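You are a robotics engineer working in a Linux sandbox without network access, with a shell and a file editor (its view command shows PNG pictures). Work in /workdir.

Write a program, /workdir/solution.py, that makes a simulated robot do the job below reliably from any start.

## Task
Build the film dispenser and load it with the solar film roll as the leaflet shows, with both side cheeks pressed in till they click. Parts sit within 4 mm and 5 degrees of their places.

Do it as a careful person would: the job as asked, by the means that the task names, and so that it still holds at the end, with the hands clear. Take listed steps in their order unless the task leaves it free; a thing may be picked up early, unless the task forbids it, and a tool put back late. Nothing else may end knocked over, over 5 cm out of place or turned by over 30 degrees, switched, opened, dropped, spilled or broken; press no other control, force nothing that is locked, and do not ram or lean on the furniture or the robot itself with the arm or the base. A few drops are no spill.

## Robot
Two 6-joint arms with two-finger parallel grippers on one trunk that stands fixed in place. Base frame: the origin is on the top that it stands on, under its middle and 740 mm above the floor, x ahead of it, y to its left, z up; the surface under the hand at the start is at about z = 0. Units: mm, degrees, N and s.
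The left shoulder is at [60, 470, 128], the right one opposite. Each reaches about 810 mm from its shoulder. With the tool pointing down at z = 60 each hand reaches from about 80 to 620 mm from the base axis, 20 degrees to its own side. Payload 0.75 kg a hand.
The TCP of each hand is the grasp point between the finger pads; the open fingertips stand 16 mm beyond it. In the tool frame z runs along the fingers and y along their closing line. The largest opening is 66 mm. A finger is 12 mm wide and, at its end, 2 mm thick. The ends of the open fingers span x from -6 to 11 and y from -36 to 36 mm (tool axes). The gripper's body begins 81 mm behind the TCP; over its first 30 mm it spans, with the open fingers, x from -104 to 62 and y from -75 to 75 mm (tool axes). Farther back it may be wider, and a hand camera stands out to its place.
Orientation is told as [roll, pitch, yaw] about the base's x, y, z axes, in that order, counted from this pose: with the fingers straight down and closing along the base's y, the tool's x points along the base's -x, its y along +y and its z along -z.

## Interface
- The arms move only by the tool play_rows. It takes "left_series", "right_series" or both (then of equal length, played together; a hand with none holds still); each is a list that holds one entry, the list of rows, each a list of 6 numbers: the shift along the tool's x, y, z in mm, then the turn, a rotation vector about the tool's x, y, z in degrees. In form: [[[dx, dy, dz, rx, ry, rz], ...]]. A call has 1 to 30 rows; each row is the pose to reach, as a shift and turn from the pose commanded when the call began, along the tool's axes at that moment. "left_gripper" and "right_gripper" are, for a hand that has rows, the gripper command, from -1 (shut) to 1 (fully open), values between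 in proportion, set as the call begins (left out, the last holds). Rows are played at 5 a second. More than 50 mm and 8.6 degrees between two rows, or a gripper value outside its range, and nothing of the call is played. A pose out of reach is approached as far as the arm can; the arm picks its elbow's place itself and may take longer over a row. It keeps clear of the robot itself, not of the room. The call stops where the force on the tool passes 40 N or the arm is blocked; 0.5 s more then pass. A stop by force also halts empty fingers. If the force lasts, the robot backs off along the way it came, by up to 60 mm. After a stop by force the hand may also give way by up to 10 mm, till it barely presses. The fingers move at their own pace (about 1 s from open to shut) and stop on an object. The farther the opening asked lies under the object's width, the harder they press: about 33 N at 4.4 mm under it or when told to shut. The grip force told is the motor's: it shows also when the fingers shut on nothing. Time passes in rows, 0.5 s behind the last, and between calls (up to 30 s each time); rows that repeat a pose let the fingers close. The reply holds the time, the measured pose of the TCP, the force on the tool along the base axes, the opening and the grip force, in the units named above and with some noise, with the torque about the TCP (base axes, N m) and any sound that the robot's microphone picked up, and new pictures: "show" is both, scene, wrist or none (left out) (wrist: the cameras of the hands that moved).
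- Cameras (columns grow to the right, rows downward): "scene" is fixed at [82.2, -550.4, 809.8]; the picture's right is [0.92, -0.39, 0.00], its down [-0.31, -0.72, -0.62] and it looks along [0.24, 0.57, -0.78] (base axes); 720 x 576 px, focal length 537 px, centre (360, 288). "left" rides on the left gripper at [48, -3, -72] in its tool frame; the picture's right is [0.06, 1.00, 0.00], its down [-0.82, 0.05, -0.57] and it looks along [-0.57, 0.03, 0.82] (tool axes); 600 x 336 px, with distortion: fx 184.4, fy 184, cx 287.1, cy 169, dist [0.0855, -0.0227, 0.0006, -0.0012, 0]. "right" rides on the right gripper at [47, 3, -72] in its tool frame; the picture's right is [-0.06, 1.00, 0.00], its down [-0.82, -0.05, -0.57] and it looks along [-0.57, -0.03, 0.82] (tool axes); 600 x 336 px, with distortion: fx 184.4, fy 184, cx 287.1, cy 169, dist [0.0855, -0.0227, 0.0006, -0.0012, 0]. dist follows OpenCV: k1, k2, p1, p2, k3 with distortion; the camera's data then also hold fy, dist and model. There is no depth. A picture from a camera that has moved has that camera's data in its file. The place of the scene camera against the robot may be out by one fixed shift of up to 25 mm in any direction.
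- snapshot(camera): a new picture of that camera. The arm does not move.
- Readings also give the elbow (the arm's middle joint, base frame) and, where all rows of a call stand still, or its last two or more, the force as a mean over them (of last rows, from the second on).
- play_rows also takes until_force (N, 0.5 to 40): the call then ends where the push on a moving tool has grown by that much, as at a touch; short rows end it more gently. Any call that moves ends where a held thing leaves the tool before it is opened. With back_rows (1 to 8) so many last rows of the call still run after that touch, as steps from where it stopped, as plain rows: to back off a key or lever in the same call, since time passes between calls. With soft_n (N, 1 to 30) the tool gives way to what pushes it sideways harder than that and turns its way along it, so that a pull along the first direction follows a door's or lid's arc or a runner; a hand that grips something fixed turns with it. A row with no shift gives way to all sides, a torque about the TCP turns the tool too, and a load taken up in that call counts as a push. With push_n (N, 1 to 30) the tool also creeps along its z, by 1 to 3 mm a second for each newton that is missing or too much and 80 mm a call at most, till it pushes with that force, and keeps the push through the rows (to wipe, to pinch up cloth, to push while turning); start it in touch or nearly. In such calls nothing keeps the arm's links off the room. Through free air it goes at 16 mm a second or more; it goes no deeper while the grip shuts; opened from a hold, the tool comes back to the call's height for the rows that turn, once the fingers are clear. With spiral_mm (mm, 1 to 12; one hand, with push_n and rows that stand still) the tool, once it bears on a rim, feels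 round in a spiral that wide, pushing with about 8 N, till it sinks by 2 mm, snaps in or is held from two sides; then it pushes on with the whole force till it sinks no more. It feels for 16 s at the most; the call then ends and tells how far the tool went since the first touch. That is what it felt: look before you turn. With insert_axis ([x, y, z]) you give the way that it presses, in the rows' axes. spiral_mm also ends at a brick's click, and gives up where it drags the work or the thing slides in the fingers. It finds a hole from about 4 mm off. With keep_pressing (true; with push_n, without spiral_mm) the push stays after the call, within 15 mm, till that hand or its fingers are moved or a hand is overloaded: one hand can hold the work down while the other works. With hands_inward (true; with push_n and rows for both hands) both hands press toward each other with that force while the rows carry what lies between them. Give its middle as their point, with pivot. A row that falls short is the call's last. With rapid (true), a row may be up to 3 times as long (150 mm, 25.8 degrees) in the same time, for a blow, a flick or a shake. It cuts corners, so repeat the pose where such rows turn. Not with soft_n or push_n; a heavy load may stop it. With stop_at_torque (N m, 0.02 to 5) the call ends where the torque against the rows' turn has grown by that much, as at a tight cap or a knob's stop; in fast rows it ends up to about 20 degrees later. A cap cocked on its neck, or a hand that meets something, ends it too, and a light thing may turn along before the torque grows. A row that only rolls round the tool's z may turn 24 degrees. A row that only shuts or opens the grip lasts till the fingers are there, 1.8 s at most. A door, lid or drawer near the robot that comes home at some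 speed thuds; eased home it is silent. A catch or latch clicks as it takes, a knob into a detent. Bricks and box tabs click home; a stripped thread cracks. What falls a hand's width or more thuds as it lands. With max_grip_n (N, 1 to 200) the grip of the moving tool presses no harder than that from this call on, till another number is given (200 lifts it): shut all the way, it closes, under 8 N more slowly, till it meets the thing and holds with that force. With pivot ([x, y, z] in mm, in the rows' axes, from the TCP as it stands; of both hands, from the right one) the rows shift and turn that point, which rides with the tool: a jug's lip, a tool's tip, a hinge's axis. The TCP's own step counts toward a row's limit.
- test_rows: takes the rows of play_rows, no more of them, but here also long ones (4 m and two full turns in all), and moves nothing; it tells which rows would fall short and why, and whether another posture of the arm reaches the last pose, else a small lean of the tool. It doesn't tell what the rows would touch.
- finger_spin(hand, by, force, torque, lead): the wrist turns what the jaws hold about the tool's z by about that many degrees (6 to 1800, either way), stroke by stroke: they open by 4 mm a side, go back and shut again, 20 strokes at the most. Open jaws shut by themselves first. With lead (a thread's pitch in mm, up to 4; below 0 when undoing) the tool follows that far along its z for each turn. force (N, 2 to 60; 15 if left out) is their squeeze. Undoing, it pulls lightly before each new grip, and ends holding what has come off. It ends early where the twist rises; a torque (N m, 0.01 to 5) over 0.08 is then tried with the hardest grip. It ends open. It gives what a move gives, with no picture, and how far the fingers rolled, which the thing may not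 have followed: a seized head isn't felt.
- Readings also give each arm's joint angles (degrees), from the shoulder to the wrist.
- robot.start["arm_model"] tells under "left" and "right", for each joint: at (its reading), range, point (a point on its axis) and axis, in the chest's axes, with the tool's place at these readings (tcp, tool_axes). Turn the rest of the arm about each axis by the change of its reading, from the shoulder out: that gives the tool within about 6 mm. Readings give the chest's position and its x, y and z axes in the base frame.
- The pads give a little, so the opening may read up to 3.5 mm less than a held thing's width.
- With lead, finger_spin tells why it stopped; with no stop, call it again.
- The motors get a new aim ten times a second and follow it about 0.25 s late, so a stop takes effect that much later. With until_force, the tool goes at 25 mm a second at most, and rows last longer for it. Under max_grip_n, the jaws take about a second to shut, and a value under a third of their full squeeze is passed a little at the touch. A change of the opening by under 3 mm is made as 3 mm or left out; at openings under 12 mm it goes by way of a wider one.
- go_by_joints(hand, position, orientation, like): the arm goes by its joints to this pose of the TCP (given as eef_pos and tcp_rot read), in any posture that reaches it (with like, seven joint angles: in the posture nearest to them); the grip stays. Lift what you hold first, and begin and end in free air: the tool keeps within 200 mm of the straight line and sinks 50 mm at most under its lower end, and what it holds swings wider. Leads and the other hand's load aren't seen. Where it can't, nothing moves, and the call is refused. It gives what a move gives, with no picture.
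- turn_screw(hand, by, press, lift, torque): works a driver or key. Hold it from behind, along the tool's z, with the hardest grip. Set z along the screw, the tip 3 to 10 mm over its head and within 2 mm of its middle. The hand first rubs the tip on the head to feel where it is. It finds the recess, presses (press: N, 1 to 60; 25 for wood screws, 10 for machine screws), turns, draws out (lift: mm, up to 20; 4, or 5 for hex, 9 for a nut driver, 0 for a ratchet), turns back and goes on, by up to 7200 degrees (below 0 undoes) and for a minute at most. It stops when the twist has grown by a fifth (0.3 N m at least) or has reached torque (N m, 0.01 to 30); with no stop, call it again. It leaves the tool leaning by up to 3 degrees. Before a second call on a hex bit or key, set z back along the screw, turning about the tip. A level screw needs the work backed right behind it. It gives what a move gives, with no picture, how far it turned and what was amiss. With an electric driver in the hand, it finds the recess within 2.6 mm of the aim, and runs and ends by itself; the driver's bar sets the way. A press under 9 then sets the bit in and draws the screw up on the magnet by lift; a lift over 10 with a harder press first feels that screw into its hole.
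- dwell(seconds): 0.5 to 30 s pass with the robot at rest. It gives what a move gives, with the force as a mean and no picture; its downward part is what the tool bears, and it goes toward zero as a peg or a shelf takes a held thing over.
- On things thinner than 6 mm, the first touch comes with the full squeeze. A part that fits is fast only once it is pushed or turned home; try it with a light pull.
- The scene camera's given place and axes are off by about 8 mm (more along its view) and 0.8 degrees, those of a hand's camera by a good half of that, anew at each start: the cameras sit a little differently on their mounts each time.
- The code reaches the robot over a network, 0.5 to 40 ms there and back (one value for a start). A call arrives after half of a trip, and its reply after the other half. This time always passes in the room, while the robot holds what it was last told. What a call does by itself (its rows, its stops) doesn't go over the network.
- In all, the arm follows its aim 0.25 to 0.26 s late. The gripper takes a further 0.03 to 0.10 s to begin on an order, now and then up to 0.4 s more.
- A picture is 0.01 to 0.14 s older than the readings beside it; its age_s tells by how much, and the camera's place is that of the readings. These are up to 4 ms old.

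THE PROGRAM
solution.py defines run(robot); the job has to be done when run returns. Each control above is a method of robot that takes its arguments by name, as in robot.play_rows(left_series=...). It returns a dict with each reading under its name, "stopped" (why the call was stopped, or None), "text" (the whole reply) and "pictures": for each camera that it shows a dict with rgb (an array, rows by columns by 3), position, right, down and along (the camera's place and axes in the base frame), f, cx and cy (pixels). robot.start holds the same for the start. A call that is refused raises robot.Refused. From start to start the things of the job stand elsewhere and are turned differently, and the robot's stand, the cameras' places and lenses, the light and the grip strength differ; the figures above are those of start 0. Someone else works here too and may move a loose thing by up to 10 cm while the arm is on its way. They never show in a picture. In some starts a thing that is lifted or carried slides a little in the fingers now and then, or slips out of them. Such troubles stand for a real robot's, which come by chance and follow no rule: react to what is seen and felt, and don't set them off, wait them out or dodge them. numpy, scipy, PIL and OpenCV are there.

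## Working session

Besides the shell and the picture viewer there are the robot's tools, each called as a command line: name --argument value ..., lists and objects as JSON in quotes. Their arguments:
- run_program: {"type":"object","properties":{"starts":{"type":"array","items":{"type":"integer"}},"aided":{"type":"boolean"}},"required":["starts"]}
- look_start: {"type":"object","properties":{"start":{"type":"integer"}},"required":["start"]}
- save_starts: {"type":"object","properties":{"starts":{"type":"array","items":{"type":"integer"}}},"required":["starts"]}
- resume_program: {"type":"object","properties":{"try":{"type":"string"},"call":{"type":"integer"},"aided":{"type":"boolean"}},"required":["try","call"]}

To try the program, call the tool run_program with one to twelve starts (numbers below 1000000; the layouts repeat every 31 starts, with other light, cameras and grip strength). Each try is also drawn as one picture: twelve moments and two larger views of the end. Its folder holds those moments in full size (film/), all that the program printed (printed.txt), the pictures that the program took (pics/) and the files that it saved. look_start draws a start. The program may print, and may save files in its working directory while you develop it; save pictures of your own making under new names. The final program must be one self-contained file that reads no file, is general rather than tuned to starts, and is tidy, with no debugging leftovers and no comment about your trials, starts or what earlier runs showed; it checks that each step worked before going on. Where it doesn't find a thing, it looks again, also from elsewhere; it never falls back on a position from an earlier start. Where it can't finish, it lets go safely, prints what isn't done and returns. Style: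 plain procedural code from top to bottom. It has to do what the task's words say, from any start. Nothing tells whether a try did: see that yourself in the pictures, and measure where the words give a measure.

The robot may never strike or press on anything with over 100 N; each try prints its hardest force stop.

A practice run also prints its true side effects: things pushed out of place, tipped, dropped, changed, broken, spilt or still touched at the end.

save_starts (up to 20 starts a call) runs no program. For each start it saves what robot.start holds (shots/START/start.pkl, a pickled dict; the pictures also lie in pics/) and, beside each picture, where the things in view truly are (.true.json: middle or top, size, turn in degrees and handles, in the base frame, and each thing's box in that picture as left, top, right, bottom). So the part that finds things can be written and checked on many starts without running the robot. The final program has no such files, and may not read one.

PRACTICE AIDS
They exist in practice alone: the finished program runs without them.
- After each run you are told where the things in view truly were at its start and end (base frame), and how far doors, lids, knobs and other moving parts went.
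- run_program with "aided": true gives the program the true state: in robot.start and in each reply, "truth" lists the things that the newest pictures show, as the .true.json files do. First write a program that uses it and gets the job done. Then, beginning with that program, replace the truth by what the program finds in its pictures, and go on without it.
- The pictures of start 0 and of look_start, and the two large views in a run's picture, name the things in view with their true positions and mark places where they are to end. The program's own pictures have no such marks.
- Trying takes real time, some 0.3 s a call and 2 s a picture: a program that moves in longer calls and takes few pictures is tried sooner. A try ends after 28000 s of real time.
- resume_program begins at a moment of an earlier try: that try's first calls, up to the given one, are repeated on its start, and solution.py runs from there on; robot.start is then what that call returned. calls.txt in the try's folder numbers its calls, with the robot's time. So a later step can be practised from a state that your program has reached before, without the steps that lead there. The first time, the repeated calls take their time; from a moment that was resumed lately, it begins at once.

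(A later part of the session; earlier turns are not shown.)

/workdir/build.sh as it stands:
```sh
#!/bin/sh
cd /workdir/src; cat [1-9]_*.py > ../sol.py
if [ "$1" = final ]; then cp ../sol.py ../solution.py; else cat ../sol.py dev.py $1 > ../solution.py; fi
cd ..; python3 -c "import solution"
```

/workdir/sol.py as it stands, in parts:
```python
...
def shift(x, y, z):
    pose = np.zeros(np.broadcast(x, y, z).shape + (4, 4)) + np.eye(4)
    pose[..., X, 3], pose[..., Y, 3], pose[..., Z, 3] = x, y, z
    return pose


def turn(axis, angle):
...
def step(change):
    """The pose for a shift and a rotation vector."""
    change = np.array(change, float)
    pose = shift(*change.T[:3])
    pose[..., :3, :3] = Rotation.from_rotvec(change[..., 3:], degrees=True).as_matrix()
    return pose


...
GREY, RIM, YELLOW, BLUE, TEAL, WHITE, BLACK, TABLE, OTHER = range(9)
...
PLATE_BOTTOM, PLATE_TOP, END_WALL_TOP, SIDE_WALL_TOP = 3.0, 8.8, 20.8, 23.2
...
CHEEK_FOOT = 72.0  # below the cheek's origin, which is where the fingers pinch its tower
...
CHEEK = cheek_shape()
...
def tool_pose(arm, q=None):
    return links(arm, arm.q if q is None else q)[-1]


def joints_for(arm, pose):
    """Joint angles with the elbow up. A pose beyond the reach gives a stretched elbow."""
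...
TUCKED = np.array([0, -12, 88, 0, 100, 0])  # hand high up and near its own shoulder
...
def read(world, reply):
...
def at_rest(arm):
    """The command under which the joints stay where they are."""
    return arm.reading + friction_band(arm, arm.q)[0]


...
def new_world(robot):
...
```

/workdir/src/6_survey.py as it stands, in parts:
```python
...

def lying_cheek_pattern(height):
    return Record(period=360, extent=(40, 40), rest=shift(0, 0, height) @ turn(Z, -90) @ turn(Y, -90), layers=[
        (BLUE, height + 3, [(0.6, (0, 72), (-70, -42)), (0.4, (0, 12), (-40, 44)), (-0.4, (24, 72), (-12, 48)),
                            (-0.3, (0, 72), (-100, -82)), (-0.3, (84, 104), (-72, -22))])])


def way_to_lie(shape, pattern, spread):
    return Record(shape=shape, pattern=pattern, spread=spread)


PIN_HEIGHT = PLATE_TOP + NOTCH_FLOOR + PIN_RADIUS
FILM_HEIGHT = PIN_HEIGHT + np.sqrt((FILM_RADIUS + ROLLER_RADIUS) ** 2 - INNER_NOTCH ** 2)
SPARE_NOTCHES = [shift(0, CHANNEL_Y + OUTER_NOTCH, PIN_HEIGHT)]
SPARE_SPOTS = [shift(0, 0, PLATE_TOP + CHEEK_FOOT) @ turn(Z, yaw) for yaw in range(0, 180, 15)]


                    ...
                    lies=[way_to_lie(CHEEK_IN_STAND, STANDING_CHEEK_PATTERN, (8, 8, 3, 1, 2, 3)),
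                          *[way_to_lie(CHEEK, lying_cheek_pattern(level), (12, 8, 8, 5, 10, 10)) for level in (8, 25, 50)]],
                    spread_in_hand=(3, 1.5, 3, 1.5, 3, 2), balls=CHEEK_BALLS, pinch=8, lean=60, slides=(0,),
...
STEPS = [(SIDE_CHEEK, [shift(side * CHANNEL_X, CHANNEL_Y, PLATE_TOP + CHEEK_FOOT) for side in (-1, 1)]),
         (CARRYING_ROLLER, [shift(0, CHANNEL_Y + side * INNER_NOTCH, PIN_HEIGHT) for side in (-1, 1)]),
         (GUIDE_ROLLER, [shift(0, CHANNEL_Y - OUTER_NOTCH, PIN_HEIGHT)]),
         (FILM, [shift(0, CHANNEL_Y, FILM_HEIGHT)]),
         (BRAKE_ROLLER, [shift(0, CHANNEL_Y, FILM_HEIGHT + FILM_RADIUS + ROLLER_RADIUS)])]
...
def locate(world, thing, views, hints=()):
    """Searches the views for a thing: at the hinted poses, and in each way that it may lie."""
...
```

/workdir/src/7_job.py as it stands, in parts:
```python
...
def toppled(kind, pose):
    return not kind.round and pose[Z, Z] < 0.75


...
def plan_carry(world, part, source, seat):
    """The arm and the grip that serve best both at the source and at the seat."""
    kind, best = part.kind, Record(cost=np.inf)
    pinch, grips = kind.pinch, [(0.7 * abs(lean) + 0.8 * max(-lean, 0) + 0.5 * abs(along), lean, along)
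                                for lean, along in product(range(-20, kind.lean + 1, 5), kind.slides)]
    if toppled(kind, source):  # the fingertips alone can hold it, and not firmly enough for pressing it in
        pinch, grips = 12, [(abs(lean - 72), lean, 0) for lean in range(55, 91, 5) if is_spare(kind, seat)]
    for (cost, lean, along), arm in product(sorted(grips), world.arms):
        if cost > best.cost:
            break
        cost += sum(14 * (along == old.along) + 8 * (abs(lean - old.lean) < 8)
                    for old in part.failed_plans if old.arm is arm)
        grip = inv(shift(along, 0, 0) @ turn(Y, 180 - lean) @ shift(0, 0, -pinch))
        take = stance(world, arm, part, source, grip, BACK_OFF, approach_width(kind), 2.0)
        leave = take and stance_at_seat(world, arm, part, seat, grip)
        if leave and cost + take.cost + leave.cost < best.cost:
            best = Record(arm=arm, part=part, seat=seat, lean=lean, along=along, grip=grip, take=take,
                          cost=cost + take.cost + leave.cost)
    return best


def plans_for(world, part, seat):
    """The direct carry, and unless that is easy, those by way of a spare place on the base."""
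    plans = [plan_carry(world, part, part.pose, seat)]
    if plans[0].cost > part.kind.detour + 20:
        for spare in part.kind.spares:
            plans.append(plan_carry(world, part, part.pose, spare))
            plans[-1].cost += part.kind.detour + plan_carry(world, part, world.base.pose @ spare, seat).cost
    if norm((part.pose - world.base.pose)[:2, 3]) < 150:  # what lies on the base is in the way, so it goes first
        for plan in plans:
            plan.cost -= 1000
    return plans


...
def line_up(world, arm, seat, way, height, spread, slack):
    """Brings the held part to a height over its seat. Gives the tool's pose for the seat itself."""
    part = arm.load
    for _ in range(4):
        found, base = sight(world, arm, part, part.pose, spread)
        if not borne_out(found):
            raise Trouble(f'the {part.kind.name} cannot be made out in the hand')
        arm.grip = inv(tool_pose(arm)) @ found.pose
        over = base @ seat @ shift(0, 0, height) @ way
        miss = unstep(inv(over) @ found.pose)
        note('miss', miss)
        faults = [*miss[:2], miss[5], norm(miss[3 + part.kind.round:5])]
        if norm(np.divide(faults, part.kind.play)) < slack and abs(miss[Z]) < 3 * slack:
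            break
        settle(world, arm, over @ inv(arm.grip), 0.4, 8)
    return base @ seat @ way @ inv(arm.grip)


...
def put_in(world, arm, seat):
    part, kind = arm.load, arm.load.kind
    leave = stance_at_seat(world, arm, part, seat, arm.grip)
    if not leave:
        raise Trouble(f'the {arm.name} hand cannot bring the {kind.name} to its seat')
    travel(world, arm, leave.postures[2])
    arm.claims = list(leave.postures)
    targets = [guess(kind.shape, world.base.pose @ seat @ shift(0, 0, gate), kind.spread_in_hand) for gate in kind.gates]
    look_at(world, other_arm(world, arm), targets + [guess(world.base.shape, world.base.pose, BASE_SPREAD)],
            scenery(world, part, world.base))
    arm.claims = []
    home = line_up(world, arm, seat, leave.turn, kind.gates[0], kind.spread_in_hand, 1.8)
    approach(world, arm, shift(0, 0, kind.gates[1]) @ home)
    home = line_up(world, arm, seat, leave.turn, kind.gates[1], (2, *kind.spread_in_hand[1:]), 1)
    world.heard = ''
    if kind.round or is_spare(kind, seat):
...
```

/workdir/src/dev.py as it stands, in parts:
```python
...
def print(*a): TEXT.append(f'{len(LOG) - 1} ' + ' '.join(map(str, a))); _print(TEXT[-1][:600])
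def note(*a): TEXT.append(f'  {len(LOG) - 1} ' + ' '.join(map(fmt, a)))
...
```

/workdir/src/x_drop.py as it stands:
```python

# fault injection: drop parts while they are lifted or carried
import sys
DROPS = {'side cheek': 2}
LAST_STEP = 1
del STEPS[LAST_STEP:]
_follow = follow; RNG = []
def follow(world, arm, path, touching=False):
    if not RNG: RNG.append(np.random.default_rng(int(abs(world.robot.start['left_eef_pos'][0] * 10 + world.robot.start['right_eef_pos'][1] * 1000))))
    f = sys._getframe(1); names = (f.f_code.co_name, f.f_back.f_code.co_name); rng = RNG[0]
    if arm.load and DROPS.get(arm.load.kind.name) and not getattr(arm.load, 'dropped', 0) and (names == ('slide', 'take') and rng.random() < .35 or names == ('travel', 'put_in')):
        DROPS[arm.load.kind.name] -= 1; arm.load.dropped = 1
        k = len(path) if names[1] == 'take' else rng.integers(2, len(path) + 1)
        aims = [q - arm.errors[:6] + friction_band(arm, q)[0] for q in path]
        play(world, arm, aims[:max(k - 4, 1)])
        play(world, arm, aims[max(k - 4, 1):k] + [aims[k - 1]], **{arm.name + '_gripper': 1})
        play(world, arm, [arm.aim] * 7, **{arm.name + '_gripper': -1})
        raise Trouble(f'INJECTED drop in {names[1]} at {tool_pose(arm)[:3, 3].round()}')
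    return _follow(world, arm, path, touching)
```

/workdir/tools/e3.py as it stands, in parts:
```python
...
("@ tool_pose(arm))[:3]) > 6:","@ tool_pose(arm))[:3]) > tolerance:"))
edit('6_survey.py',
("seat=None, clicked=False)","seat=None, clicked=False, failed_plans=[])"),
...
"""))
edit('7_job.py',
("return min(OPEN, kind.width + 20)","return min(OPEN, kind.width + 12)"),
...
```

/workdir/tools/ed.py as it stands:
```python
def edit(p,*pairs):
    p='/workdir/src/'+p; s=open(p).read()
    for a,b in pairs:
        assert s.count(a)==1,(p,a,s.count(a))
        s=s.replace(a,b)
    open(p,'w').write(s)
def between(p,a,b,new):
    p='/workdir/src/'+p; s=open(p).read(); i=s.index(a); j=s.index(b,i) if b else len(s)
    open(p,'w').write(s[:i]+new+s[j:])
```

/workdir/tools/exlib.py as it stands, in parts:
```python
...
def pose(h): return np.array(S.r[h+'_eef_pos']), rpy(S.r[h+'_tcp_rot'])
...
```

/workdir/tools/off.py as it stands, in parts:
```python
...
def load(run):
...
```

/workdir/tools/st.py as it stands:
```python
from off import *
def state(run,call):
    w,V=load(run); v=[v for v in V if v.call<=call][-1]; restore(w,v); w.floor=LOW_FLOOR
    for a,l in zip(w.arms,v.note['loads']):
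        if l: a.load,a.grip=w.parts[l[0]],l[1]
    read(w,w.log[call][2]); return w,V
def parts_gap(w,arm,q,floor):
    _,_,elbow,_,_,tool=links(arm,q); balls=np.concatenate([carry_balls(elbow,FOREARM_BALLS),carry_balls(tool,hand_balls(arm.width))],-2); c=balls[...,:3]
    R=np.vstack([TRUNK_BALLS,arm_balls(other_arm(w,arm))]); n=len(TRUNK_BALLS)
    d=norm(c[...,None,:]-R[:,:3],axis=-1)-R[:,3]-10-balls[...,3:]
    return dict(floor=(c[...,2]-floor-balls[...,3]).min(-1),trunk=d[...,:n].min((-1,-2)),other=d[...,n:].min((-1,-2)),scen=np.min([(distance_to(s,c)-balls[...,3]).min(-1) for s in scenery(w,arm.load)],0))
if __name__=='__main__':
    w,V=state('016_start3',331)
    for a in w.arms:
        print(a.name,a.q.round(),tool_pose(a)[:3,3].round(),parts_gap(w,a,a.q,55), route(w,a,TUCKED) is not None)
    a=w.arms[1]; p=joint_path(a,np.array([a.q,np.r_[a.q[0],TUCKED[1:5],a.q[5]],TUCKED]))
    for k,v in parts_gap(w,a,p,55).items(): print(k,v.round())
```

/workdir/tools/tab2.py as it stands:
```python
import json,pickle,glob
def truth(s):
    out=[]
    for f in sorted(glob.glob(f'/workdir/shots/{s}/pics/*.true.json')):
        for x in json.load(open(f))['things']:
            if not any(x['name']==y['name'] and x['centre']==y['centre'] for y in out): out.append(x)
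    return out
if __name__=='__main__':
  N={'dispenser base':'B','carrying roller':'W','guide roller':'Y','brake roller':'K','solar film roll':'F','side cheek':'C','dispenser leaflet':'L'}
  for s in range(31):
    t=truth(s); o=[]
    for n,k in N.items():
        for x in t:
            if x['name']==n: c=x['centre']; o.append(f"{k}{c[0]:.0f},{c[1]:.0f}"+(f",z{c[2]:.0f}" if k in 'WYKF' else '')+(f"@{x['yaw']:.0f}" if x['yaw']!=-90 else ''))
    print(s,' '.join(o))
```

View /workdir/runs/018_start15/film.png

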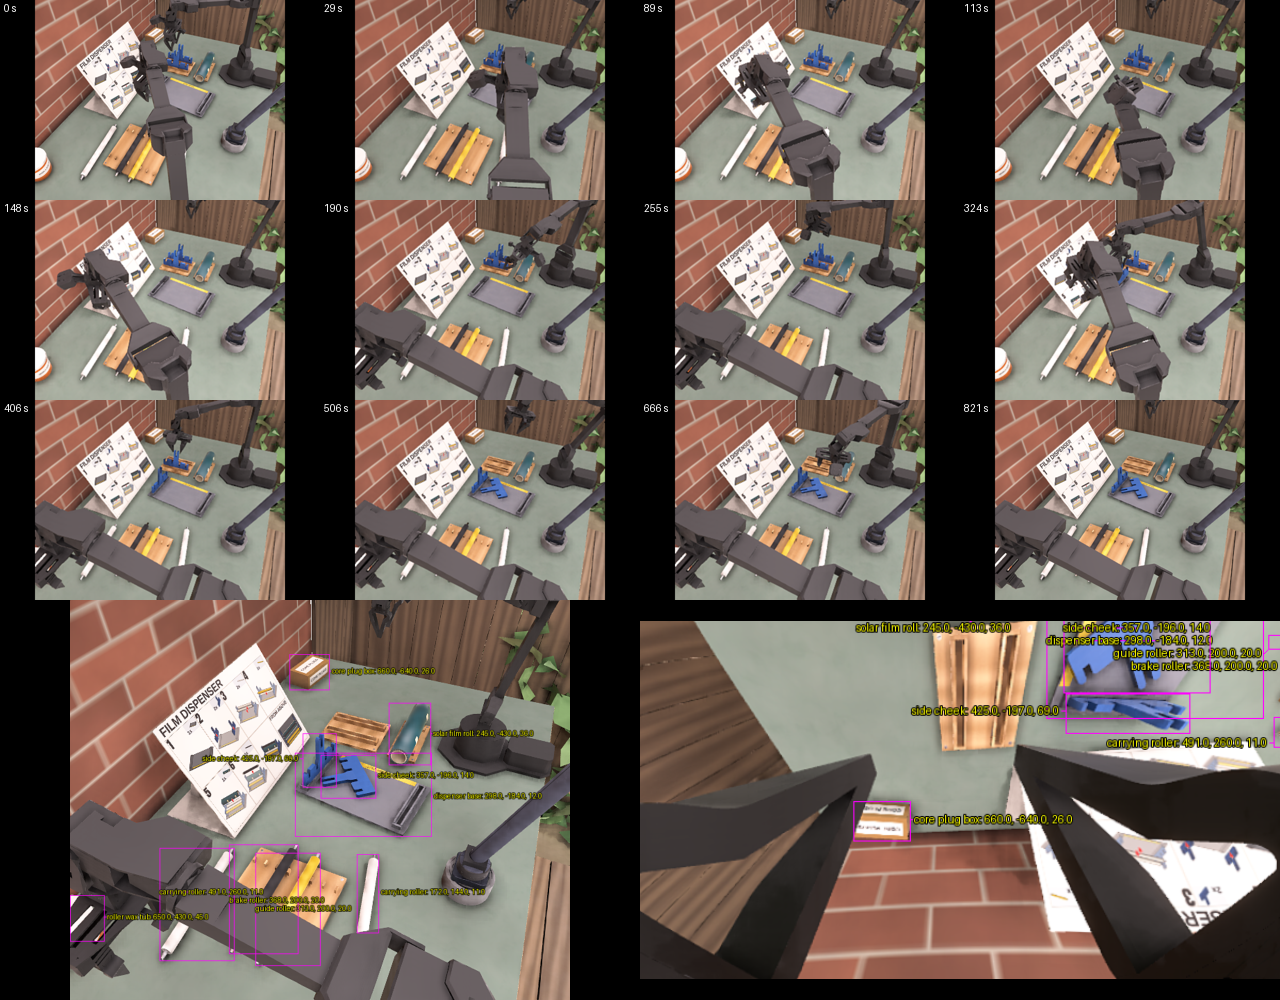

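```bash
cd /workdir/tools && cat > e_.py <<'E'
from ed import *
between('6_survey.py','def lying_cheek_pattern','def way_to_lie','')
edit('6_survey.py',
('''PIN_HEIGHT = PLATE_TOP''','''def fallen_cheek(tilt, level):
    """A cheek that leans over by an angle, with its foot at a level."""
    sine, cosine = np.sin(np.radians(tilt)), np.cos(np.radians(tilt))

    def between(low, high):
        return (low - CHEEK_FOOT) * sine - 4 * cosine, (high - CHEEK_FOOT) * sine + 4 * cosine

    foot = [(0.6, (0, 72), between(2, 32)), (-0.3, (84, 104), between(0, 50)),
            (-0.3, (0, 72), (-CHEEK_FOOT * sine - 32, -CHEEK_FOOT * sine - 14))]
    tower = [(0.4, (0, 12), between(45, 115)), (-0.4, (24, 72), between(62, 120))]
    pattern = Record(period=360, extent=(40, 40), layers=[(BLUE, level + 3 + 20 * cosine, foot),
                                                          (BLUE, level + 3 + 85 * cosine, tower)],
                     rest=shift(0, 0, level + CHEEK_FOOT * cosine) @ turn(Z, -90) @ turn(Y, -tilt))
    return way_to_lie(CHEEK, pattern, (12, 8, 8, 5, 12, 8))


PIN_HEIGHT = PLATE_TOP'''),
('''*[way_to_lie(CHEEK, lying_cheek_pattern(level), (12, 8, 8, 5, 10, 10)) for level in (8, 25, 50)]],''',
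 '''*map(fallen_cheek, (90, 90, 70, 48, 25, 90), (8, 25, 15, 18, 18, 50))],'''),
('''SPARE_SPOTS = [shift(0, 0, PLATE_TOP + CHEEK_FOOT) @ turn(Z, yaw) for yaw in range(0, 180, 15)]
''','''SPARE_SPOTS = ([shift(0, 0, PLATE_TOP + CHEEK_FOOT) @ turn(Z, yaw) for yaw in range(0, 180, 15)]
               + [shift(0, 0, PLATE_TOP + 5) @ turn(Z, yaw) @ turn(Y, 90) for yaw in range(0, 360, 30)])
'''))
edit('7_job.py',
('range(55, 91, 5) if','range(55, 126, 5) if'),
('''            plans.append(plan_carry(world, part, part.pose, spare))
            plans[-1].cost += part.kind.detour + plan_carry(world, part, world.base.pose @ spare, seat).cost
''','''            onward = plan_carry(world, part, world.base.pose @ spare, seat).cost
            if toppled(part.kind, spare):  # the last resort is to lay it down in some other way
                onward = world.random.uniform(300, 400)
            plans.append(plan_carry(world, part, part.pose, spare))
            plans[-1].cost += part.kind.detour + onward
'''),
('over = base @ seat @ shift(0, 0, height) @ way','over = base @ shift(0, 0, height) @ seat @ way'),
('world.base.pose @ seat @ shift(0, 0, gate)','world.base.pose @ shift(0, 0, gate) @ seat'))
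E
./py e_.py; cd ..; ./build.sh; cd tools; cat > t15.py <<'E'
# t15.py RUN call.. : redo the locate that ended at each call
from st import *
for call in map(int,sys.argv[2:]):
    w,V=state(sys.argv[1],call); U=[]
    for v in V[::-1]:
        if v.call>call: continue
        if 'find_again' not in v.note['where']: break
        U.append(v)
    p=next(p for p in w.parts if p.pose is None and p.seat is None)
    out=[]; sol.report=lambda t,f,a:out.append(f'{f.share:.2f}/{f.count}'); t=time.time()
    ok=locate(w,p,U); print(call,len(U),ok,ok and (p.pose[:3,3].round(),np.degrees(np.arccos(p.pose[2,2])).round()),*out,round(time.time()-t),'s')
    if ok:
        seat=[s for k,S in STEPS if k is p.kind for s in S if not any(q.seat is not None and np.allclose(q.seat,s) for q in w.parts)][0]
        for a in w.arms: a.q=TUCKED*1.
        pl=min(plans_for(w,p,seat),key=lambda p:p.cost); print('   plan',pl.cost,getattr(pl,'lean',0),round(time.time()-t),'s')
E
./py t15.py 018_start25 87 90 92 148; ./py t15.py 018_start15 172 182; ./py t14.py | grep -c NONE;  ./py t14.py
```

```text
87 3 True (array([ 401., -309.,   76.]), np.float64(37.0)) 0.10/22 0.15/35 0.09/24 0.42/109 0.10/29 0.16/59 0.11/30 0.47/152 0.14/40 0.96/298 10 s
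   plan 21.0 30 10 s
90 4 True (array([ 401., -308.,   75.]), np.float64(37.0)) 0.15/41 0.12/36 0.09/29 0.38/131 0.09/34 0.13/54 0.17/54 0.96/364 8 s
   plan 21.0 30 8 s
92 5 True (array([ 401., -308.,   75.]), np.float64(37.0)) 0.07/22 0.15/61 0.12/52 0.38/161 0.10/44 0.19/98 0.14/57 0.96/448 10 s
   plan 21.0 30 10 s
148 26 True (array([ 402., -308.,   74.]), np.float64(37.0)) 0.25/160 0.27/247 0.09/75 0.36/405 0.11/127 0.36/398 0.11/124 0.85/928 23 s
   plan 21.0 30 23 s
172 3 True (array([ 361., -191.,   15.]), np.float64(90.0)) 0.17/38 0.07/15 0.12/24 0.79/149 0.10/25 0.78/146 0.12/30 0.78/150 0.79/138 0.11/30 0.18/52 0.42/72 0.07/20 0.77/152 14 s
   plan -319.4196466870867 100 15 s
182 6 True (array([ 360., -191.,   13.]), np.float64(89.0)) 0.00/0 0.14/64 0.09/56 0.79/341 0.11/53 0.79/339 0.10/53 0.80/341 0.43/199 0.80/337 14 s
   plan -307.8378595777117 95 14 s
3
0 r-300/0 r-967/75 r-300/0 r-300/0 r2/70 r2/70 NONE[ 406. -336.] r2/70 4 s
2 r-286/20 r-286/20 r-286/20 r-941/70 r2/70 r2/70 r3/75 r2/70 4 s
4 r-952/75 r-285/20 r-285/20 r-285/20 r-967/75 r2/70 r-967/75 r2/70 5 s
6 r-276/35 r-946/75 r-946/75 r-946/75 r2/70 r22/90 r-962/85 r2/70 6 s
8 r-276/35 r-276/35 r-276/35 r-961/70 r2/70 r2/70 r2/70 r2/70 7 s
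10 r-300/0 r-300/0 r-300/0 r-300/0 r2/70 r2/70 r2/70 NONE[ 285. -177.] 6 s
12 r-293/10 r-960/75 r-293/10 r-293/10 r2/70 r-998/70 r2/70 r-964/80 8 s
14 r-286/20 r-965/75 r-286/20 r-286/20 r2/70 r-967/75 r2/70 r2/70 8 s
16 r-930/65 r-290/15 r-956/75 r-956/75 r2/70 r2/70 r2/70 r2/70 9 s
18 r-283/20 r-950/75 r-283/20 l-950/75 r3/75 NONE[ 453. -420.] r-571/100 r2/70 10 s
20 r-296/5 r-963/75 r-296/5 r-296/5 r2/70 r2/70 r2/70 r2/70 7 s
22 r-992/70 r-300/0 r-998/70 r-967/75 r-967/75 r2/70 r3/75 r2/70 6 s
24 r-956/75 r-290/15 r-290/15 r-956/75 r2/70 r2/70 r2/70 r20/70 6 s
26 r-984/70 r-940/70 r-286/20 r-953/75 r-965/75 r-965/75 r-944/90 r2/70 5 s
28 r-956/75 r-956/75 r-956/75 r-290/15 r2/70 r2/70 r2/70 r-967/75 5 s
30 l-933/65 r-264/50 l-573/115 r-948/70 r17/75 r16/70 r16/70 r16/70 5 s
```

```bash
cd /workdir && sed -i "s/^DROPS = .*/DROPS = {'side cheek': 1, 'carrying roller': 2, 'guide roller': 1, 'film roll': 1, 'brake roller': 1}/; s/^LAST_STEP = .*/LAST_STEP = 5/" src/x_drop.py && ./build.sh x_drop.py
```

```text
(no output)
```

run_program --starts '[22,26,27,28,29,15]' --aided true

```text
start 22: the program ran to its end; ended at 1730 s after 715 calls; force stops 0; side effects: fd carry0 was dropped, not set down; fd cheek1 was dropped, not set down; picture: runs/019_start22/film.png
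truly, at the start (base frame, mm): dispenser base middle [256.0, -196.0, 12.0], turned -173.0 degrees; carrying roller middle [129.0, 153.0, 11.0], turned 99.0 degrees; guide roller middle [313.0, 200.0, 20.0], turned -90.0 degrees; brake roller middle [368.0, 200.0, 20.0], turned -90.0 degrees; carrying roller middle [423.0, 200.0, 20.0], turned -90.0 degrees; solar film roll middle [292.0, -586.0, 27.0], turned 179.0 degrees; side cheek middle [405.0, -375.0, 69.0], turned -90.0 degrees; side cheek middle [405.0, -445.0, 69.0], turned -90.0 degrees; dispenser leaflet middle [606.0, -159.0, 133.0], turned -86.0 degrees
truly, at the end (base frame, mm): dispenser base middle [256.0, -196.0, 12.0], turned -173.0 degrees; carrying roller middle [259.0, -220.0, 43.0], turned -173.0 degrees; guide roller middle [251.0, -138.0, 43.0], turned -173.0 degrees; brake roller middle [254.0, -198.0, 112.0], turned -174.0 degrees; carrying roller middle [253.0, -176.0, 43.0], turned 7.0 degrees; solar film roll middle [257.0, -198.0, 74.0], turned 7.0 degrees; side cheek middle [129.0, -213.0, 69.0], turned 7.0 degrees; side cheek middle [383.0, -184.0, 69.0], turned 7.0 degrees; roller wax tub middle [650.0, 430.0, 45.0], turned -72.0 degrees; core plug box middle [660.0, -640.0, 26.0], turned -99.0 degrees; dispenser leaflet middle [606.0, -159.0, 133.0], turned -86.0 degrees
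84 While fitting the side cheek: INJECTED drop in put_in at [ 364. -235.  218.].
250 While fitting the carrying roller: INJECTED drop in put_in at [246. -99. 182.].
322 While fitting the carrying roller: INJECTED drop in take at [419. 202.  95.].
371 While fitting the carrying roller: something is in the way of the left hand.
402 While fitting the carrying roller: something is in the way of the left hand.
433 While fitting the carrying roller: something is in the way of the left hand.
506 While fitting the guide roller: INJECTED drop in put_in at [307.  75. 164.].
590 While fitting the film roll: INJECTED drop in take at [ 290. -583.  100.].
659 While fitting the brake roller: INJECTED drop in take at [367. 155.  94.].
715 The dispenser is built and loaded.
715 calls 716 pictures 188 cpu 203 time 1729.8

start 26: the program ran to its end; ended at 1970 s after 781 calls; force stops 0; side effects: fd roll on the floor; fd roll was dropped, not set down; fd carry1 was dropped, not set down; picture: runs/019_start26/film.png
truly, at the start (base frame, mm): dispenser base middle [326.0, -50.0, 12.0], turned 4.0 degrees; carrying roller middle [61.0, 205.0, 11.0], turned 48.0 degrees; guide roller middle [313.0, 300.0, 20.0], turned -90.0 degrees; brake roller middle [368.0, 300.0, 20.0], turned -90.0 degrees; carrying roller middle [493.0, 352.0, 11.0], turned 105.0 degrees; solar film roll middle [432.0, -439.0, 27.0], turned 7.0 degrees; side cheek middle [405.0, -275.0, 69.0], turned -90.0 degrees; side cheek middle [405.0, -345.0, 69.0], turned -90.0 degrees; dispenser leaflet middle [613.0, -25.0, 133.0], turned -90.0 degrees
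truly, at the end (base frame, mm): dispenser base middle [326.0, -50.0, 12.0], turned 4.0 degrees; carrying roller middle [329.0, -70.0, 43.0], turned 4.0 degrees; guide roller middle [332.0, -107.0, 43.0], turned -176.0 degrees; brake roller middle [368.0, 300.0, 20.0], turned -90.0 degrees; carrying roller middle [323.0, -26.0, 43.0], turned 4.0 degrees; side cheek middle [454.0, -39.0, 69.0], turned 4.0 degrees; side cheek middle [198.0, -57.0, 69.0], turned -176.0 degrees; roller wax tub middle [650.0, 530.0, 45.0], turned -72.0 degrees; core plug box middle [660.0, -540.0, 26.0], turned -99.0 degrees
75 While fitting the side cheek: INJECTED drop in take at [ 404. -352.  154.].
93 While fitting the side cheek: the side cheek is not where it was.
205 While fitting the carrying roller: INJECTED drop in put_in at [320.  35. 212.].
232 While fitting the carrying roller: INJECTED drop in take at [ 61. 201.  87.].
310 While fitting the carrying roller: the left hand was stopped: stopped in row 7 (left hand): the held thing left the tool; the commanded pose is now the measured one.
393 While fitting the guide roller: INJECTED drop in put_in at [337. 220. 139.].
465 While fitting the guide roller: the right hand has no clear way.
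503 While fitting the film roll: INJECTED drop in put_in at [ 403. -225.  235.].
527 While fitting the film roll: the fingers missed the film roll.
545 While fitting the film roll: the film roll is not where it was.
571 While fitting the film roll: the fingers missed the film roll.
594 While fitting the film roll: the fingers missed the film roll.
637 While fitting the film roll: the film roll was not found.
661 While fitting the film roll: the film roll was not found.
686 While fitting the film roll: the film roll was not found.
708 While fitting the film roll: the film roll was not found.
732 While fitting the film roll: the film roll was not found.
756 While fitting the film roll: the film roll was not found.
781 While fitting the film roll: the film roll was not found.
781 Giving up, because the film roll could not be fitted. Not fitted: film roll, brake roller.
781 calls 782 pictures 236 cpu 248 time 1970.0

start 27: the program ran to its end; ended at 1562 s after 659 calls; force stops 0; side effects: fd roll was dropped, not set down; fd carry0 was dropped, not set down; fd cheek1 was dropped, not set down; fd carry1 was dropped, not set down; picture: runs/019_start27/film.png
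truly, at the start (base frame, mm): dispenser base middle [327.0, -70.0, 12.0], turned 34.0 degrees; carrying roller middle [158.0, 247.0, 11.0], turned 62.0 degrees; guide roller middle [363.0, 250.0, 20.0], turned -90.0 degrees; brake roller middle [418.0, 250.0, 20.0], turned -90.0 degrees; carrying roller middle [564.0, 284.0, 16.0], turned -131.0 degrees; solar film roll middle [295.0, -380.0, 36.0], turned -90.0 degrees; side cheek middle [455.0, -325.0, 69.0], turned -90.0 degrees; side cheek middle [455.0, -395.0, 69.0], turned -90.0 degrees; dispenser leaflet middle [656.0, -83.0, 133.0], turned -86.0 degrees
truly, at the end (base frame, mm): dispenser base middle [327.0, -70.0, 12.0], turned 34.0 degrees; carrying roller middle [338.0, -87.0, 43.0], turned 34.0 degrees; guide roller middle [359.0, -117.0, 43.0], turned 34.0 degrees; brake roller middle [326.0, -67.0, 111.0], turned 34.0 degrees; carrying roller middle [313.0, -49.0, 43.0], turned 34.0 degrees; solar film roll middle [326.0, -68.0, 73.0], turned -146.0 degrees; side cheek middle [432.0, 3.0, 69.0], turned -146.0 degrees; side cheek middle [219.0, -139.0, 69.0], turned -146.0 degrees; roller wax tub middle [700.0, 480.0, 45.0], turned -72.0 degrees
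81 While fitting the side cheek: INJECTED drop in put_in at [ 379. -326.  297.].
249 While fitting the carrying roller: INJECTED drop in put_in at [315. -59. 193.].
320 While fitting the carrying roller: INJECTED drop in put_in at [276.  17. 230.].
393 While fitting the guide roller: INJECTED drop in put_in at [326. 137. 187.].
438 While fitting the guide roller: something is in the way of the left hand.
530 While fitting the film roll: INJECTED drop in put_in at [ 322. -114.  215.].
592 While fitting the brake roller: INJECTED drop in take at [413. 253.  94.].
659 The dispenser is built and loaded.
659 calls 660 pictures 184 cpu 199 time 1562.3

start 28: the program ran to its end; ended at 1895 s after 744 calls; force stops 0; side effects: fd roll on the floor; fd roll was dropped, not set down; fd carry0 was dropped, not set down; picture: runs/019_start28/film.png
truly, at the start (base frame, mm): dispenser base middle [351.0, -106.0, 12.0], turned -88.0 degrees; carrying roller middle [308.0, 250.0, 20.0], turned -90.0 degrees; guide roller middle [185.0, 287.0, 11.0], turned -105.0 degrees; brake roller middle [418.0, 250.0, 20.0], turned -90.0 degrees; carrying roller middle [532.0, 282.0, 16.0], turned -63.0 degrees; solar film roll middle [153.0, -265.0, 27.0], turned 35.0 degrees; side cheek middle [455.0, -325.0, 69.0], turned -90.0 degrees; side cheek middle [455.0, -395.0, 69.0], turned -90.0 degrees; dispenser leaflet middle [667.0, -87.0, 133.0], turned -91.0 degrees
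truly, at the end (base frame, mm): dispenser base middle [351.0, -106.0, 12.0], turned -88.0 degrees; carrying roller middle [375.0, -106.0, 43.0], turned -88.0 degrees; guide roller middle [293.0, -108.0, 43.0], turned 92.0 degrees; brake roller middle [418.0, 250.0, 20.0], turned -90.0 degrees; carrying roller middle [331.0, -108.0, 43.0], turned -88.0 degrees; side cheek middle [358.0, -233.0, 69.0], turned 92.0 degrees; side cheek middle [348.0, 22.0, 69.0], turned -87.0 degrees; roller wax tub middle [701.0, 483.0, 45.0], turned -71.0 degrees
80 While fitting the side cheek: INJECTED drop in put_in at [383. -69. 185.].
224 While fitting the carrying roller: INJECTED drop in put_in at [280. 168. 300.].
298 While fitting the carrying roller: INJECTED drop in put_in at [460. 333. 196.].
384 While fitting the guide roller: INJECTED drop in put_in at [185. 252. 128.].
456 While fitting the film roll: INJECTED drop in put_in at [ 324. -142.  238.].
501 While fitting the film roll: the film roll was not found.
526 While fitting the film roll: the film roll was not found.
550 While fitting the film roll: the film roll was not found.
575 While fitting the film roll: the film roll was not found.
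598 While fitting the film roll: the film roll was not found.
622 While fitting the film roll: the film roll was not found.
646 While fitting the film roll: the film roll was not found.
670 While fitting the film roll: the film roll was not found.
694 While fitting the film roll: the film roll was not found.
720 While fitting the film roll: the film roll was not found.
744 While fitting the film roll: the film roll was not found.
744 Giving up, because the film roll could not be fitted. Not fitted: film roll, brake roller.
744 calls 745 pictures 242 cpu 222 time 1895.1

start 29: the program ran to its end; ended at 1523 s after 600 calls; force stops 0; side effects: fd cheek0 was dropped, not set down; fd carry0 was dropped, not set down; fd carry1 was dropped, not set down; picture: runs/019_start29/film.png
truly, at the start (base frame, mm): dispenser base middle [322.0, -70.0, 12.0], turned -87.0 degrees; carrying roller middle [180.0, 265.0, 11.0], turned 87.0 degrees; guide roller middle [492.0, -60.0, 11.0], turned -95.0 degrees; brake roller middle [418.0, 250.0, 20.0], turned -90.0 degrees; carrying roller middle [473.0, 250.0, 20.0], turned -90.0 degrees; solar film roll middle [295.0, -380.0, 36.0], turned -90.0 degrees; side cheek middle [455.0, -325.0, 69.0], turned -90.0 degrees; side cheek middle [455.0, -395.0, 69.0], turned -90.0 degrees; dispenser leaflet middle [663.0, -48.0, 133.0], turned -89.0 degrees
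truly, at the end (base frame, mm): dispenser base middle [322.0, -70.0, 12.0], turned -87.0 degrees; carrying roller middle [302.0, -71.0, 43.0], turned 93.0 degrees; guide roller middle [265.0, -74.0, 43.0], turned -87.0 degrees; brake roller middle [325.0, -71.0, 111.0], turned 93.0 degrees; carrying roller middle [347.0, -70.0, 43.0], turned 93.0 degrees; solar film roll middle [325.0, -70.0, 74.0], turned -87.0 degrees; side cheek middle [332.0, -198.0, 69.0], turned 93.0 degrees; side cheek middle [318.0, 58.0, 69.0], turned -87.0 degrees; roller wax tub middle [700.0, 480.0, 45.0], turned -72.0 degrees
76 While fitting the side cheek: INJECTED drop in put_in at [ 436. -182.  187.].
216 While fitting the carrying roller: INJECTED drop in put_in at [372.   6. 186.].
278 While fitting the carrying roller: INJECTED drop in put_in at [304. -56. 174.].
378 While fitting the guide roller: INJECTED drop in put_in at [ 457. -100.  167.].
449 While fitting the film roll: INJECTED drop in take at [ 298. -373.  103.].
511 While fitting the brake roller: INJECTED drop in take at [412. 250.  94.].
559 While fitting the brake roller: something is in the way of the left hand.
600 The dispenser is built and loaded.
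600 calls 601 pictures 166 cpu 209 time 1523.4

start 15: the program ran to its end; ended at 1269 s after 525 calls; force stops 2, the hardest at 40 N; side effects: fd carry1 was dropped, not set down; fd roll was dropped, not set down; fd carry0 was dropped, not set down; picture: runs/019_start15/film.png
truly, at the start (base frame, mm): dispenser base middle [298.0, -184.0, 12.0], turned -7.0 degrees; carrying roller middle [172.0, 144.0, 11.0], turned -78.0 degrees; guide roller middle [313.0, 200.0, 20.0], turned -90.0 degrees; brake roller middle [368.0, 200.0, 20.0], turned -90.0 degrees; carrying roller middle [491.0, 260.0, 11.0], turned -86.0 degrees; solar film roll middle [245.0, -430.0, 36.0], turned -90.0 degrees; side cheek middle [405.0, -375.0, 69.0], turned -90.0 degrees; side cheek middle [405.0, -445.0, 69.0], turned -90.0 degrees; dispenser leaflet middle [612.0, -121.0, 133.0], turned -90.0 degrees
truly, at the end (base frame, mm): dispenser base middle [298.0, -184.0, 12.0], turned -7.0 degrees; carrying roller middle [294.0, -204.0, 43.0], turned 173.0 degrees; guide roller middle [291.0, -241.0, 43.0], turned 173.0 degrees; brake roller middle [299.0, -181.0, 111.0], turned 173.0 degrees; carrying roller middle [303.0, -160.0, 43.0], turned -7.0 degrees; solar film roll middle [298.0, -182.0, 74.0], turned 173.0 degrees; side cheek middle [171.0, -166.0, 69.0], turned 173.0 degrees; side cheek middle [425.0, -197.0, 69.0], turned 173.0 degrees; roller wax tub middle [650.0, 430.0, 45.0], turned -72.0 degrees; core plug box middle [660.0, -640.0, 26.0], turned -99.0 degrees
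77 While fitting the side cheek: INJECTED drop in take at [ 400. -452.  157.].
196 While fitting the carrying roller: INJECTED drop in put_in at [ 255. -125.  218.].
270 While fitting the carrying roller: INJECTED drop in put_in at [ 285. -120.  196.].
354 While fitting the guide roller: INJECTED drop in put_in at [ 282. -240.  154.].
423 While fitting the film roll: INJECTED drop in put_in at [ 306. -361.  210.].
493 While fitting the brake roller: the right hand was stopped: stopped in row 4 (right hand): the force on the tool passed its limit at 40 N (the readings are from after the stop); the commanded pose is now the measured one.
495 While fitting the brake roller: the right hand was stopped: stopped in row 4 (right hand): the force on the tool passed its limit at 40 N (the readings are from after the stop); the commanded pose is now the measured one.
525 The dispenser is built and loaded.
525 calls 526 pictures 139 cpu 163 time 1269.2
```

```bash
cd /workdir && cat > tools/n.sh <<'E'
#!/bin/sh
# n.sh RUN lo hi : notes between calls
awk -v a=$2 -v b=$3 '$1>=a && $1<=b' /workdir/runs/$1/notes.txt | grep -v "locate.*sh0.[0-4]" | sed 's/  */ /g' | cut -c1-140
E
chmod +x tools/n.sh; tools/n.sh 019_start15 478 503; echo; tools/n.sh 019_start22 322 380; cat tools/tr.py; tools/py tools/tr.py 019_start15 486 498 r
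```

```text
 481 above -2.2 1.1 0.2 -0.0 0.5 -0.0 n102 b0 sh0.86 sup0.04 sd 4.4 0.2 1.3
 487 above 0.6 -0.0 0.4 0.0 -0.0 -0.1 n115 b0 sh0.83 sup0.23 sd 4.8 0.2 1.1
 490 above -0.0 0.1 0.5 0.0 -0.2 -0.0 n100 b0 sh0.66 sup0.00 sd 5.0 0.2 0.6
 491 shut 21.3 -3.4 0.7 -0.5 -0.3 0.2 -0.2
493 While fitting the brake roller: the right hand was stopped: stopped in row 4 (right hand): the force on the tool passed its limit at 40 
495 While fitting the brake roller: the right hand was stopped: stopped in row 4 (right hand): the force on the tool passed its limit at 40 

322 While fitting the carrying roller: INJECTED drop in take at [419. 202. 95.].
 335 locate carrying roller 596.6 43.7 16.7 0.1 -1.8 5.2 n32 b11 sh0.54 sup0.00 sd 12.0 4.0 6.5
 335 locate carrying roller 419.7 201.3 22.5 0.2 -0.2 90.0 n304 b0 sh0.99 sup0.97 sd 0.8 0.7 1.0
 335 locate carrying roller 419.6 201.3 23.6 0.8 0.6 89.9 n304 b0 sh0.99 sup0.95 sd 0.8 0.7 1.0
 337 PLAN carrying roller left 29 lean/slide/roll 0 0 0 
 340 above -1.1 -0.1 -0.0 0.0 0.2 -0.1 n119 b0 sh0.98 sup0.85 sd 2.3 0.1 1.6
 344 above -0.2 0.1 0.2 -0.0 0.1 -0.0 n123 b0 sh0.94 sup0.84 sd 2.5 0.1 1.4
 347 above 0.1 0.0 -0.0 0.0 -0.1 0.0 n115 b0 sh0.91 sup0.90 sd 2.9 0.1 0.9
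 348 shut 21.1 -1.7 0.1 0.4 -0.2 0.0 0.0
 356 part -0.0 -0.0 0.1 -0.0 0.0 0.0 n200 b0 sh0.99 sup0.92 sd 0.9 0.1 0.4
 356 base -0.1 0.0 0.0 0.1 -0.0 0.0 n378 b0 sh0.78 sup0.77 sd 0.9 0.1 0.3
 356 miss 2.4 0.2 -1.3 -0.6 -0.2 -0.1
 362 part 0.0 -0.0 0.1 -0.0 0.0 -0.0 n165 b0 sh0.95 sup0.95 sd 0.8 0.1 0.3
 362 base -0.1 0.0 0.0 0.1 -0.0 0.0 n295 b0 sh0.80 sup0.81 sd 0.6 0.1 0.2
 362 miss 1.5 -1.1 -1.7 -0.1 -1.6 -0.1
 368 part 0.1 -0.0 -0.0 -0.0 0.0 0.0 n155 b0 sh0.93 sup0.93 sd 0.8 0.1 0.3
 368 base -0.0 0.0 0.0 0.0 -0.0 0.0 n309 b0 sh0.85 sup0.83 sd 0.6 0.1 0.2
 368 miss 0.1 -0.9 0.3 -0.1 0.1 0.2
371 While fitting the carrying roller: something is in the way of the left hand.
# tr.py RUN lo hi arm : trace of the calibrated tool pose per call
from off import *
w,V=load(sys.argv[1]); a=w.arms[sys.argv[4]=='r']
for i in range(int(sys.argv[2]),int(sys.argv[3])+1):
    n,kw,r,_=w.log[i]; read(w,r); k=[x for x in kw if 'series' in x][0]; T=tool_pose(a)
    print(i,k[0],len(kw[k][0]),f"t{r['time']:.0f}",'last row',np.round(kw[k][0][-1][:3],1),'at',T[:3,3].round(1),'z',T[:3,2].round(2),'q',a.q.round(),'F',np.round(r[a.name+'_wrist_force']),f'w{a.width:.0f}',r['stopped'] or '',*[l for l in r['text'].splitlines() if l.startswith('heard')])
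python3.13: can't open file '/workdir/tools/tools/tr.py': [Errno 2] No such file or directory
```

```bash
cd /workdir/tools && cat > slips.py <<'E'
from off import *
import os
for r in sorted(glob.glob('/workdir/runs/01[4-9]*')+glob.glob('/workdir/runs/0[2-9]*')):
    if not os.path.exists(r+'/notes.txt'): continue
    L=[l for l in open(r+'/notes.txt') if 'left the tool' in l]
    if not L: continue
    log=pickle.load(open(r+'/log.pkl','rb'))[0]; T=open(r+'/notes.txt').read().split('\n')
    for l in L:
        i=int(l.split()[0]); h='left' if 'left hand' in l else 'right'; shut=max(int(t.split()[0]) for t in T if ' shut ' in t and int(t.split()[0])<i)
        print(r[-11:],i,l.split(':')[0].split('the ')[1],'calls after grip',i-shut,'s',round(log[i][2]['time']-log[shut][2]['time'],1),'from',np.round(log[shut][2][h+'_eef_pos']),'at',np.round(log[i][2][h+'_eef_pos']))
E
./py slips.py
```

```text
/015_start3 411 brake roller calls after grip 19 s 38.4 from [449. 323.  30.] at [215.  20. 138.]
/015_start4 351 guide roller calls after grip 1 s 2.7 from [363. 288.  34.] at [363. 287. 105.]
/015_start4 575 brake roller calls after grip 1 s 2.5 from [419. 295.  30.] at [417. 294.  95.]
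016_start13 280 guide roller calls after grip 1 s 2.4 from [260. 251.  31.] at [258. 250.  91.]
016_start14 129 side cheek calls after grip 1 s 2.6 from [ 406. -345.   90.] at [ 404. -346.  161.]
016_start14 392 brake roller calls after grip 2 s 5.2 from [368. 299.  30.] at [349. 291. 240.]
016_start18 272 guide roller calls after grip 1 s 2.6 from [362. 244.  33.] at [363. 244. 104.]
018_start25 260 side cheek calls after grip 1 s 2.1 from [ 401. -276.   42.] at [ 399. -277.   92.]
019_start26 310 carrying roller calls after grip 2 s 5.1 from [368. 122.  22.] at [345.  16. 154.]
```

```bash
cd /workdir/tools; ./py tr.py 019_start15 486 499 r; ./n.sh 019_start15 470 479; cat v.py; ./py v.py 019_start15 2 1 481 487 490
```

```text
486 r 4 t1174 last row [-5.5 -1.  -3.8] at [357.4 152.   69.1] z [ 0.08  0.64 -0.76] q [ 60.  52.  47.  20.  45. -41.] F [ 5.  8. -1.] w34 
487 r 1 t1174 last row [ 0. -0.  0.] at [357.4 152.   69.1] z [ 0.08  0.64 -0.76] q [ 60.  52.  47.  20.  45. -41.] F [5. 8. 1.] w34 
488 r 7 t1177 last row [13.8 -2.  15.1] at [358.  153.5  52.4] z [ 0.07  0.64 -0.77] q [ 60.  53.  47.  21.  44. -43.] F [-2. -4. -0.] w34 
489 r 8 t1179 last row [13.8 -1.9 15.1] at [362.2 153.9  31.1] z [ 0.08  0.63 -0.77] q [ 60.  55.  47.  22.  42. -44.] F [-4. -6.  2.] w34 
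490 r 1 t1180 last row [0. 0. 0.] at [362.3 153.9  31.1] z [ 0.08  0.63 -0.77] q [ 60.  55.  47.  22.  42. -44.] F [-3. -4. -1.] w34 
491 r 7 t1182 last row [0. 0. 0.] at [361.9 154.2  31.5] z [ 0.08  0.64 -0.77] q [ 60.  55.  47.  22.  42. -44.] F [-1. -1.  0.] w21 
492 r 11 t1185 last row [-50.9  -1.7 -52.9] at [362.  152.7  92.4] z [ 0.07  0.62 -0.78] q [ 60.  53.  39.  18.  53. -39.] F [ 1.  2. -4.] w21 
493 r 13 t1186 last row [ 116.1  105.3 -221.5] at [347.5 126.8  62.8] z [ 0.02  0.51 -0.86] q [ 60.  52.  45.  17.  57. -28.] F [-5. -9. -4.] w21 stopped in row 4 (right hand): the force on the tool passed its limit at 40 N (the readings are from after the stop); the commanded pose is now the measured one
494 r 9 t1189 last row [-30.   7. -47.] at [348.9 127.3 117. ] z [ 0.02  0.51 -0.86] q [ 60.  51.  35.  15.  66. -24.] F [ 4.  6. -2.] w21 
495 r 16 t1190 last row [ 216.6 -119.  -350.3] at [339.4 100.4  91.8] z [-0.02  0.4  -0.92] q [ 60.  49.  41.  13.  70. -24.] F [-5. -7. -4.] w21 stopped in row 4 (right hand): the force on the tool passed its limit at 40 N (the readings are from after the stop); the commanded pose is now the measured one
496 r 6 t1192 last row [-11.4   3.9 -25. ] at [339.2 102.1 115.4] z [-0.02  0.4  -0.92] q [ 60.  50.  35.  13.  75. -23.] F [ 7. 11. -1.] w21 
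497 r 14 t1197 last row [ 194.7 -101.3 -279.3] at [ 422.5 -209.4  271. ] z [ 0.09  0.17 -0.98] q [ 33.  11.  68.   5.  91. -13.] F [9. 5. 1.] w21 
498 r 13 t1200 last row [ 207.1 -134.3  -91.8] at [ 363.1 -473.1  303.4] z [ 0.06  0.02 -1.  ] q [ -1. -12.  88.   1. 100.  -1.] F [ 3. -1. -2.] w21 
499 r 20 t1206 last row [-1.6 34.7 28.6] at [ 365.8 -435.1  288.2] z [ 0.08 -0.08 -0.99] q [ 10. -11.  91.  -5.  96. 100.] F [1. 0. 0.] w21 
 470 in 0.5 1.4 1.4 
 475 part 0.2 0.0 0.0 0.0 -0.0 0.0 n164 b1 sh0.79 sup0.70 sd 0.6 0.1 0.6
 475 base 0.1 -0.0 -0.0 0.0 -0.0 0.0 n334 b0 sh0.82 sup0.83 sd 0.4 0.1 0.3
 475 seated -0.9 0.6 -0.4 -0.1 -0.8 0.7
 477 PLAN brake roller right 65 lean/slide/roll 40 -40 -6 
# v.py RUN cols scale call.. : the views with the outlines that the program expected
from off import *
w,V=load(sys.argv[1]); ims=[]
for v in by_call(V,*map(int,sys.argv[4:])):
    restore(w,v); items=[(t.shape,t.pose,scenery(w,t)) for t in w.things if t.pose is not None and t is not w.leaflet]
    ims.append(draw(v,items,float(sys.argv[3])))
mosaic(ims,int(sys.argv[2]))
```

View /workdir/view/c.png

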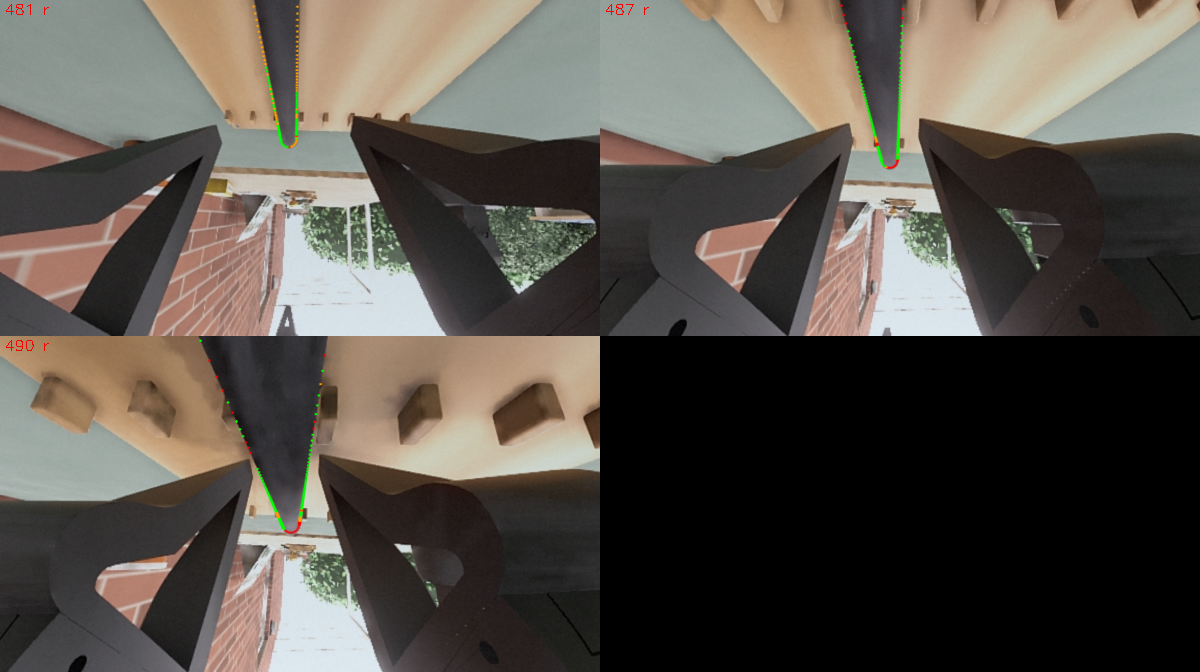

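```bash
cd /workdir/tools; cat > spd.py <<'E'
from off import *
from multiprocessing import Pool
def job(r):
    log=pickle.load(open(r+'/log.pkl','rb'))[0]; w=new_world(Record(start=log[0][2])); out=[]
    for i in range(1,len(log)):
        n,kw,rep,_=log[i]; k=[x for x in kw if 'series' in x][0]; a=w.arms[k[0]=='r']
        P=tool_pose(a,at_rest(a))@step(np.r_[np.zeros((1,6)),kw[k][0]]); q=joints_for(a,P); d=np.diff(q,axis=0); e=(q[1:,2]+q[:-1,2])/2
        m=d[:,2]/np.sin(np.radians(e-11.3)); st='force' in (rep['stopped'] or '')
        if st: print(r[-11:],i,'m',m[:7].round(1),'elbow',e[:7].round(),'dsh',d[:7,1].round(1),'z',P[:7,2,3].round())
        j=abs(m).argmax(); out.append((m[j],e[j],d[j,1],st)); read(w,rep)
    return out
with Pool(2) as P: A=np.vstack(P.map(job,sorted(glob.glob('/workdir/runs/01[569]*'))))
print(len(A)); print(A[np.argsort(-A[:,0])[:14]]); print(A[np.argsort(A[:,0])[:10]])
E
./py spd.py
```

```text
019_start15 493 m [1.8 5.7 5.2 4.8 4.4 4.1 3.9] elbow [39. 41. 43. 46. 49. 52. 54.] dsh [-1.1 -3.7 -3.6 -3.6 -3.6 -3.5 -3.5] z [118. 123. 141. 157. 173. 188. 203.]
019_start15 495 m [4.1 9.3 8.  7.1 6.3 3.2 2.4] elbow [35. 38. 42. 46. 50. 53. 55.] dsh [-2.4 -5.  -4.9 -4.8 -4.7 -2.5 -1.9] z [141. 156. 178. 198. 216. 233. 242.]
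14868
[[14.62 46.98 -6.25  0.  ]
 [14.01 48.5  -4.63  0.  ]
 [12.82 50.74 -6.    0.  ]
 [12.76 64.07 -6.27  0.  ]
 [12.43 53.53 -4.97  0.  ]
 [12.18 46.64 -4.04  0.  ]
 [11.76 48.77 -4.09  0.  ]
 [11.37 38.52 -5.45  0.  ]
 [11.03 60.25 -5.72  0.  ]
 [10.9  54.82 -4.33  0.  ]
 [10.89 48.7  -4.57  0.  ]
 [10.79 45.78 -4.29  0.  ]
 [10.75 50.6  -4.06  0.  ]
 [10.66 47.16 -3.65  0.  ]]
[[-22.9   54.25   9.21   0.  ]
 [-21.59  59.35   9.69   0.  ]
 [-20.81  49.96   8.12   0.  ]
 [-19.79  47.32   6.95   0.  ]
 [-18.17  55.77   8.89   0.  ]
 [-17.74  54.63   7.95   0.  ]
 [-16.68  47.55   5.91   0.  ]
 [-16.37  46.27   5.8    0.  ]
 [-14.57  50.12   4.65   0.  ]
 [-13.99  55.86   6.7    0.  ]]
```

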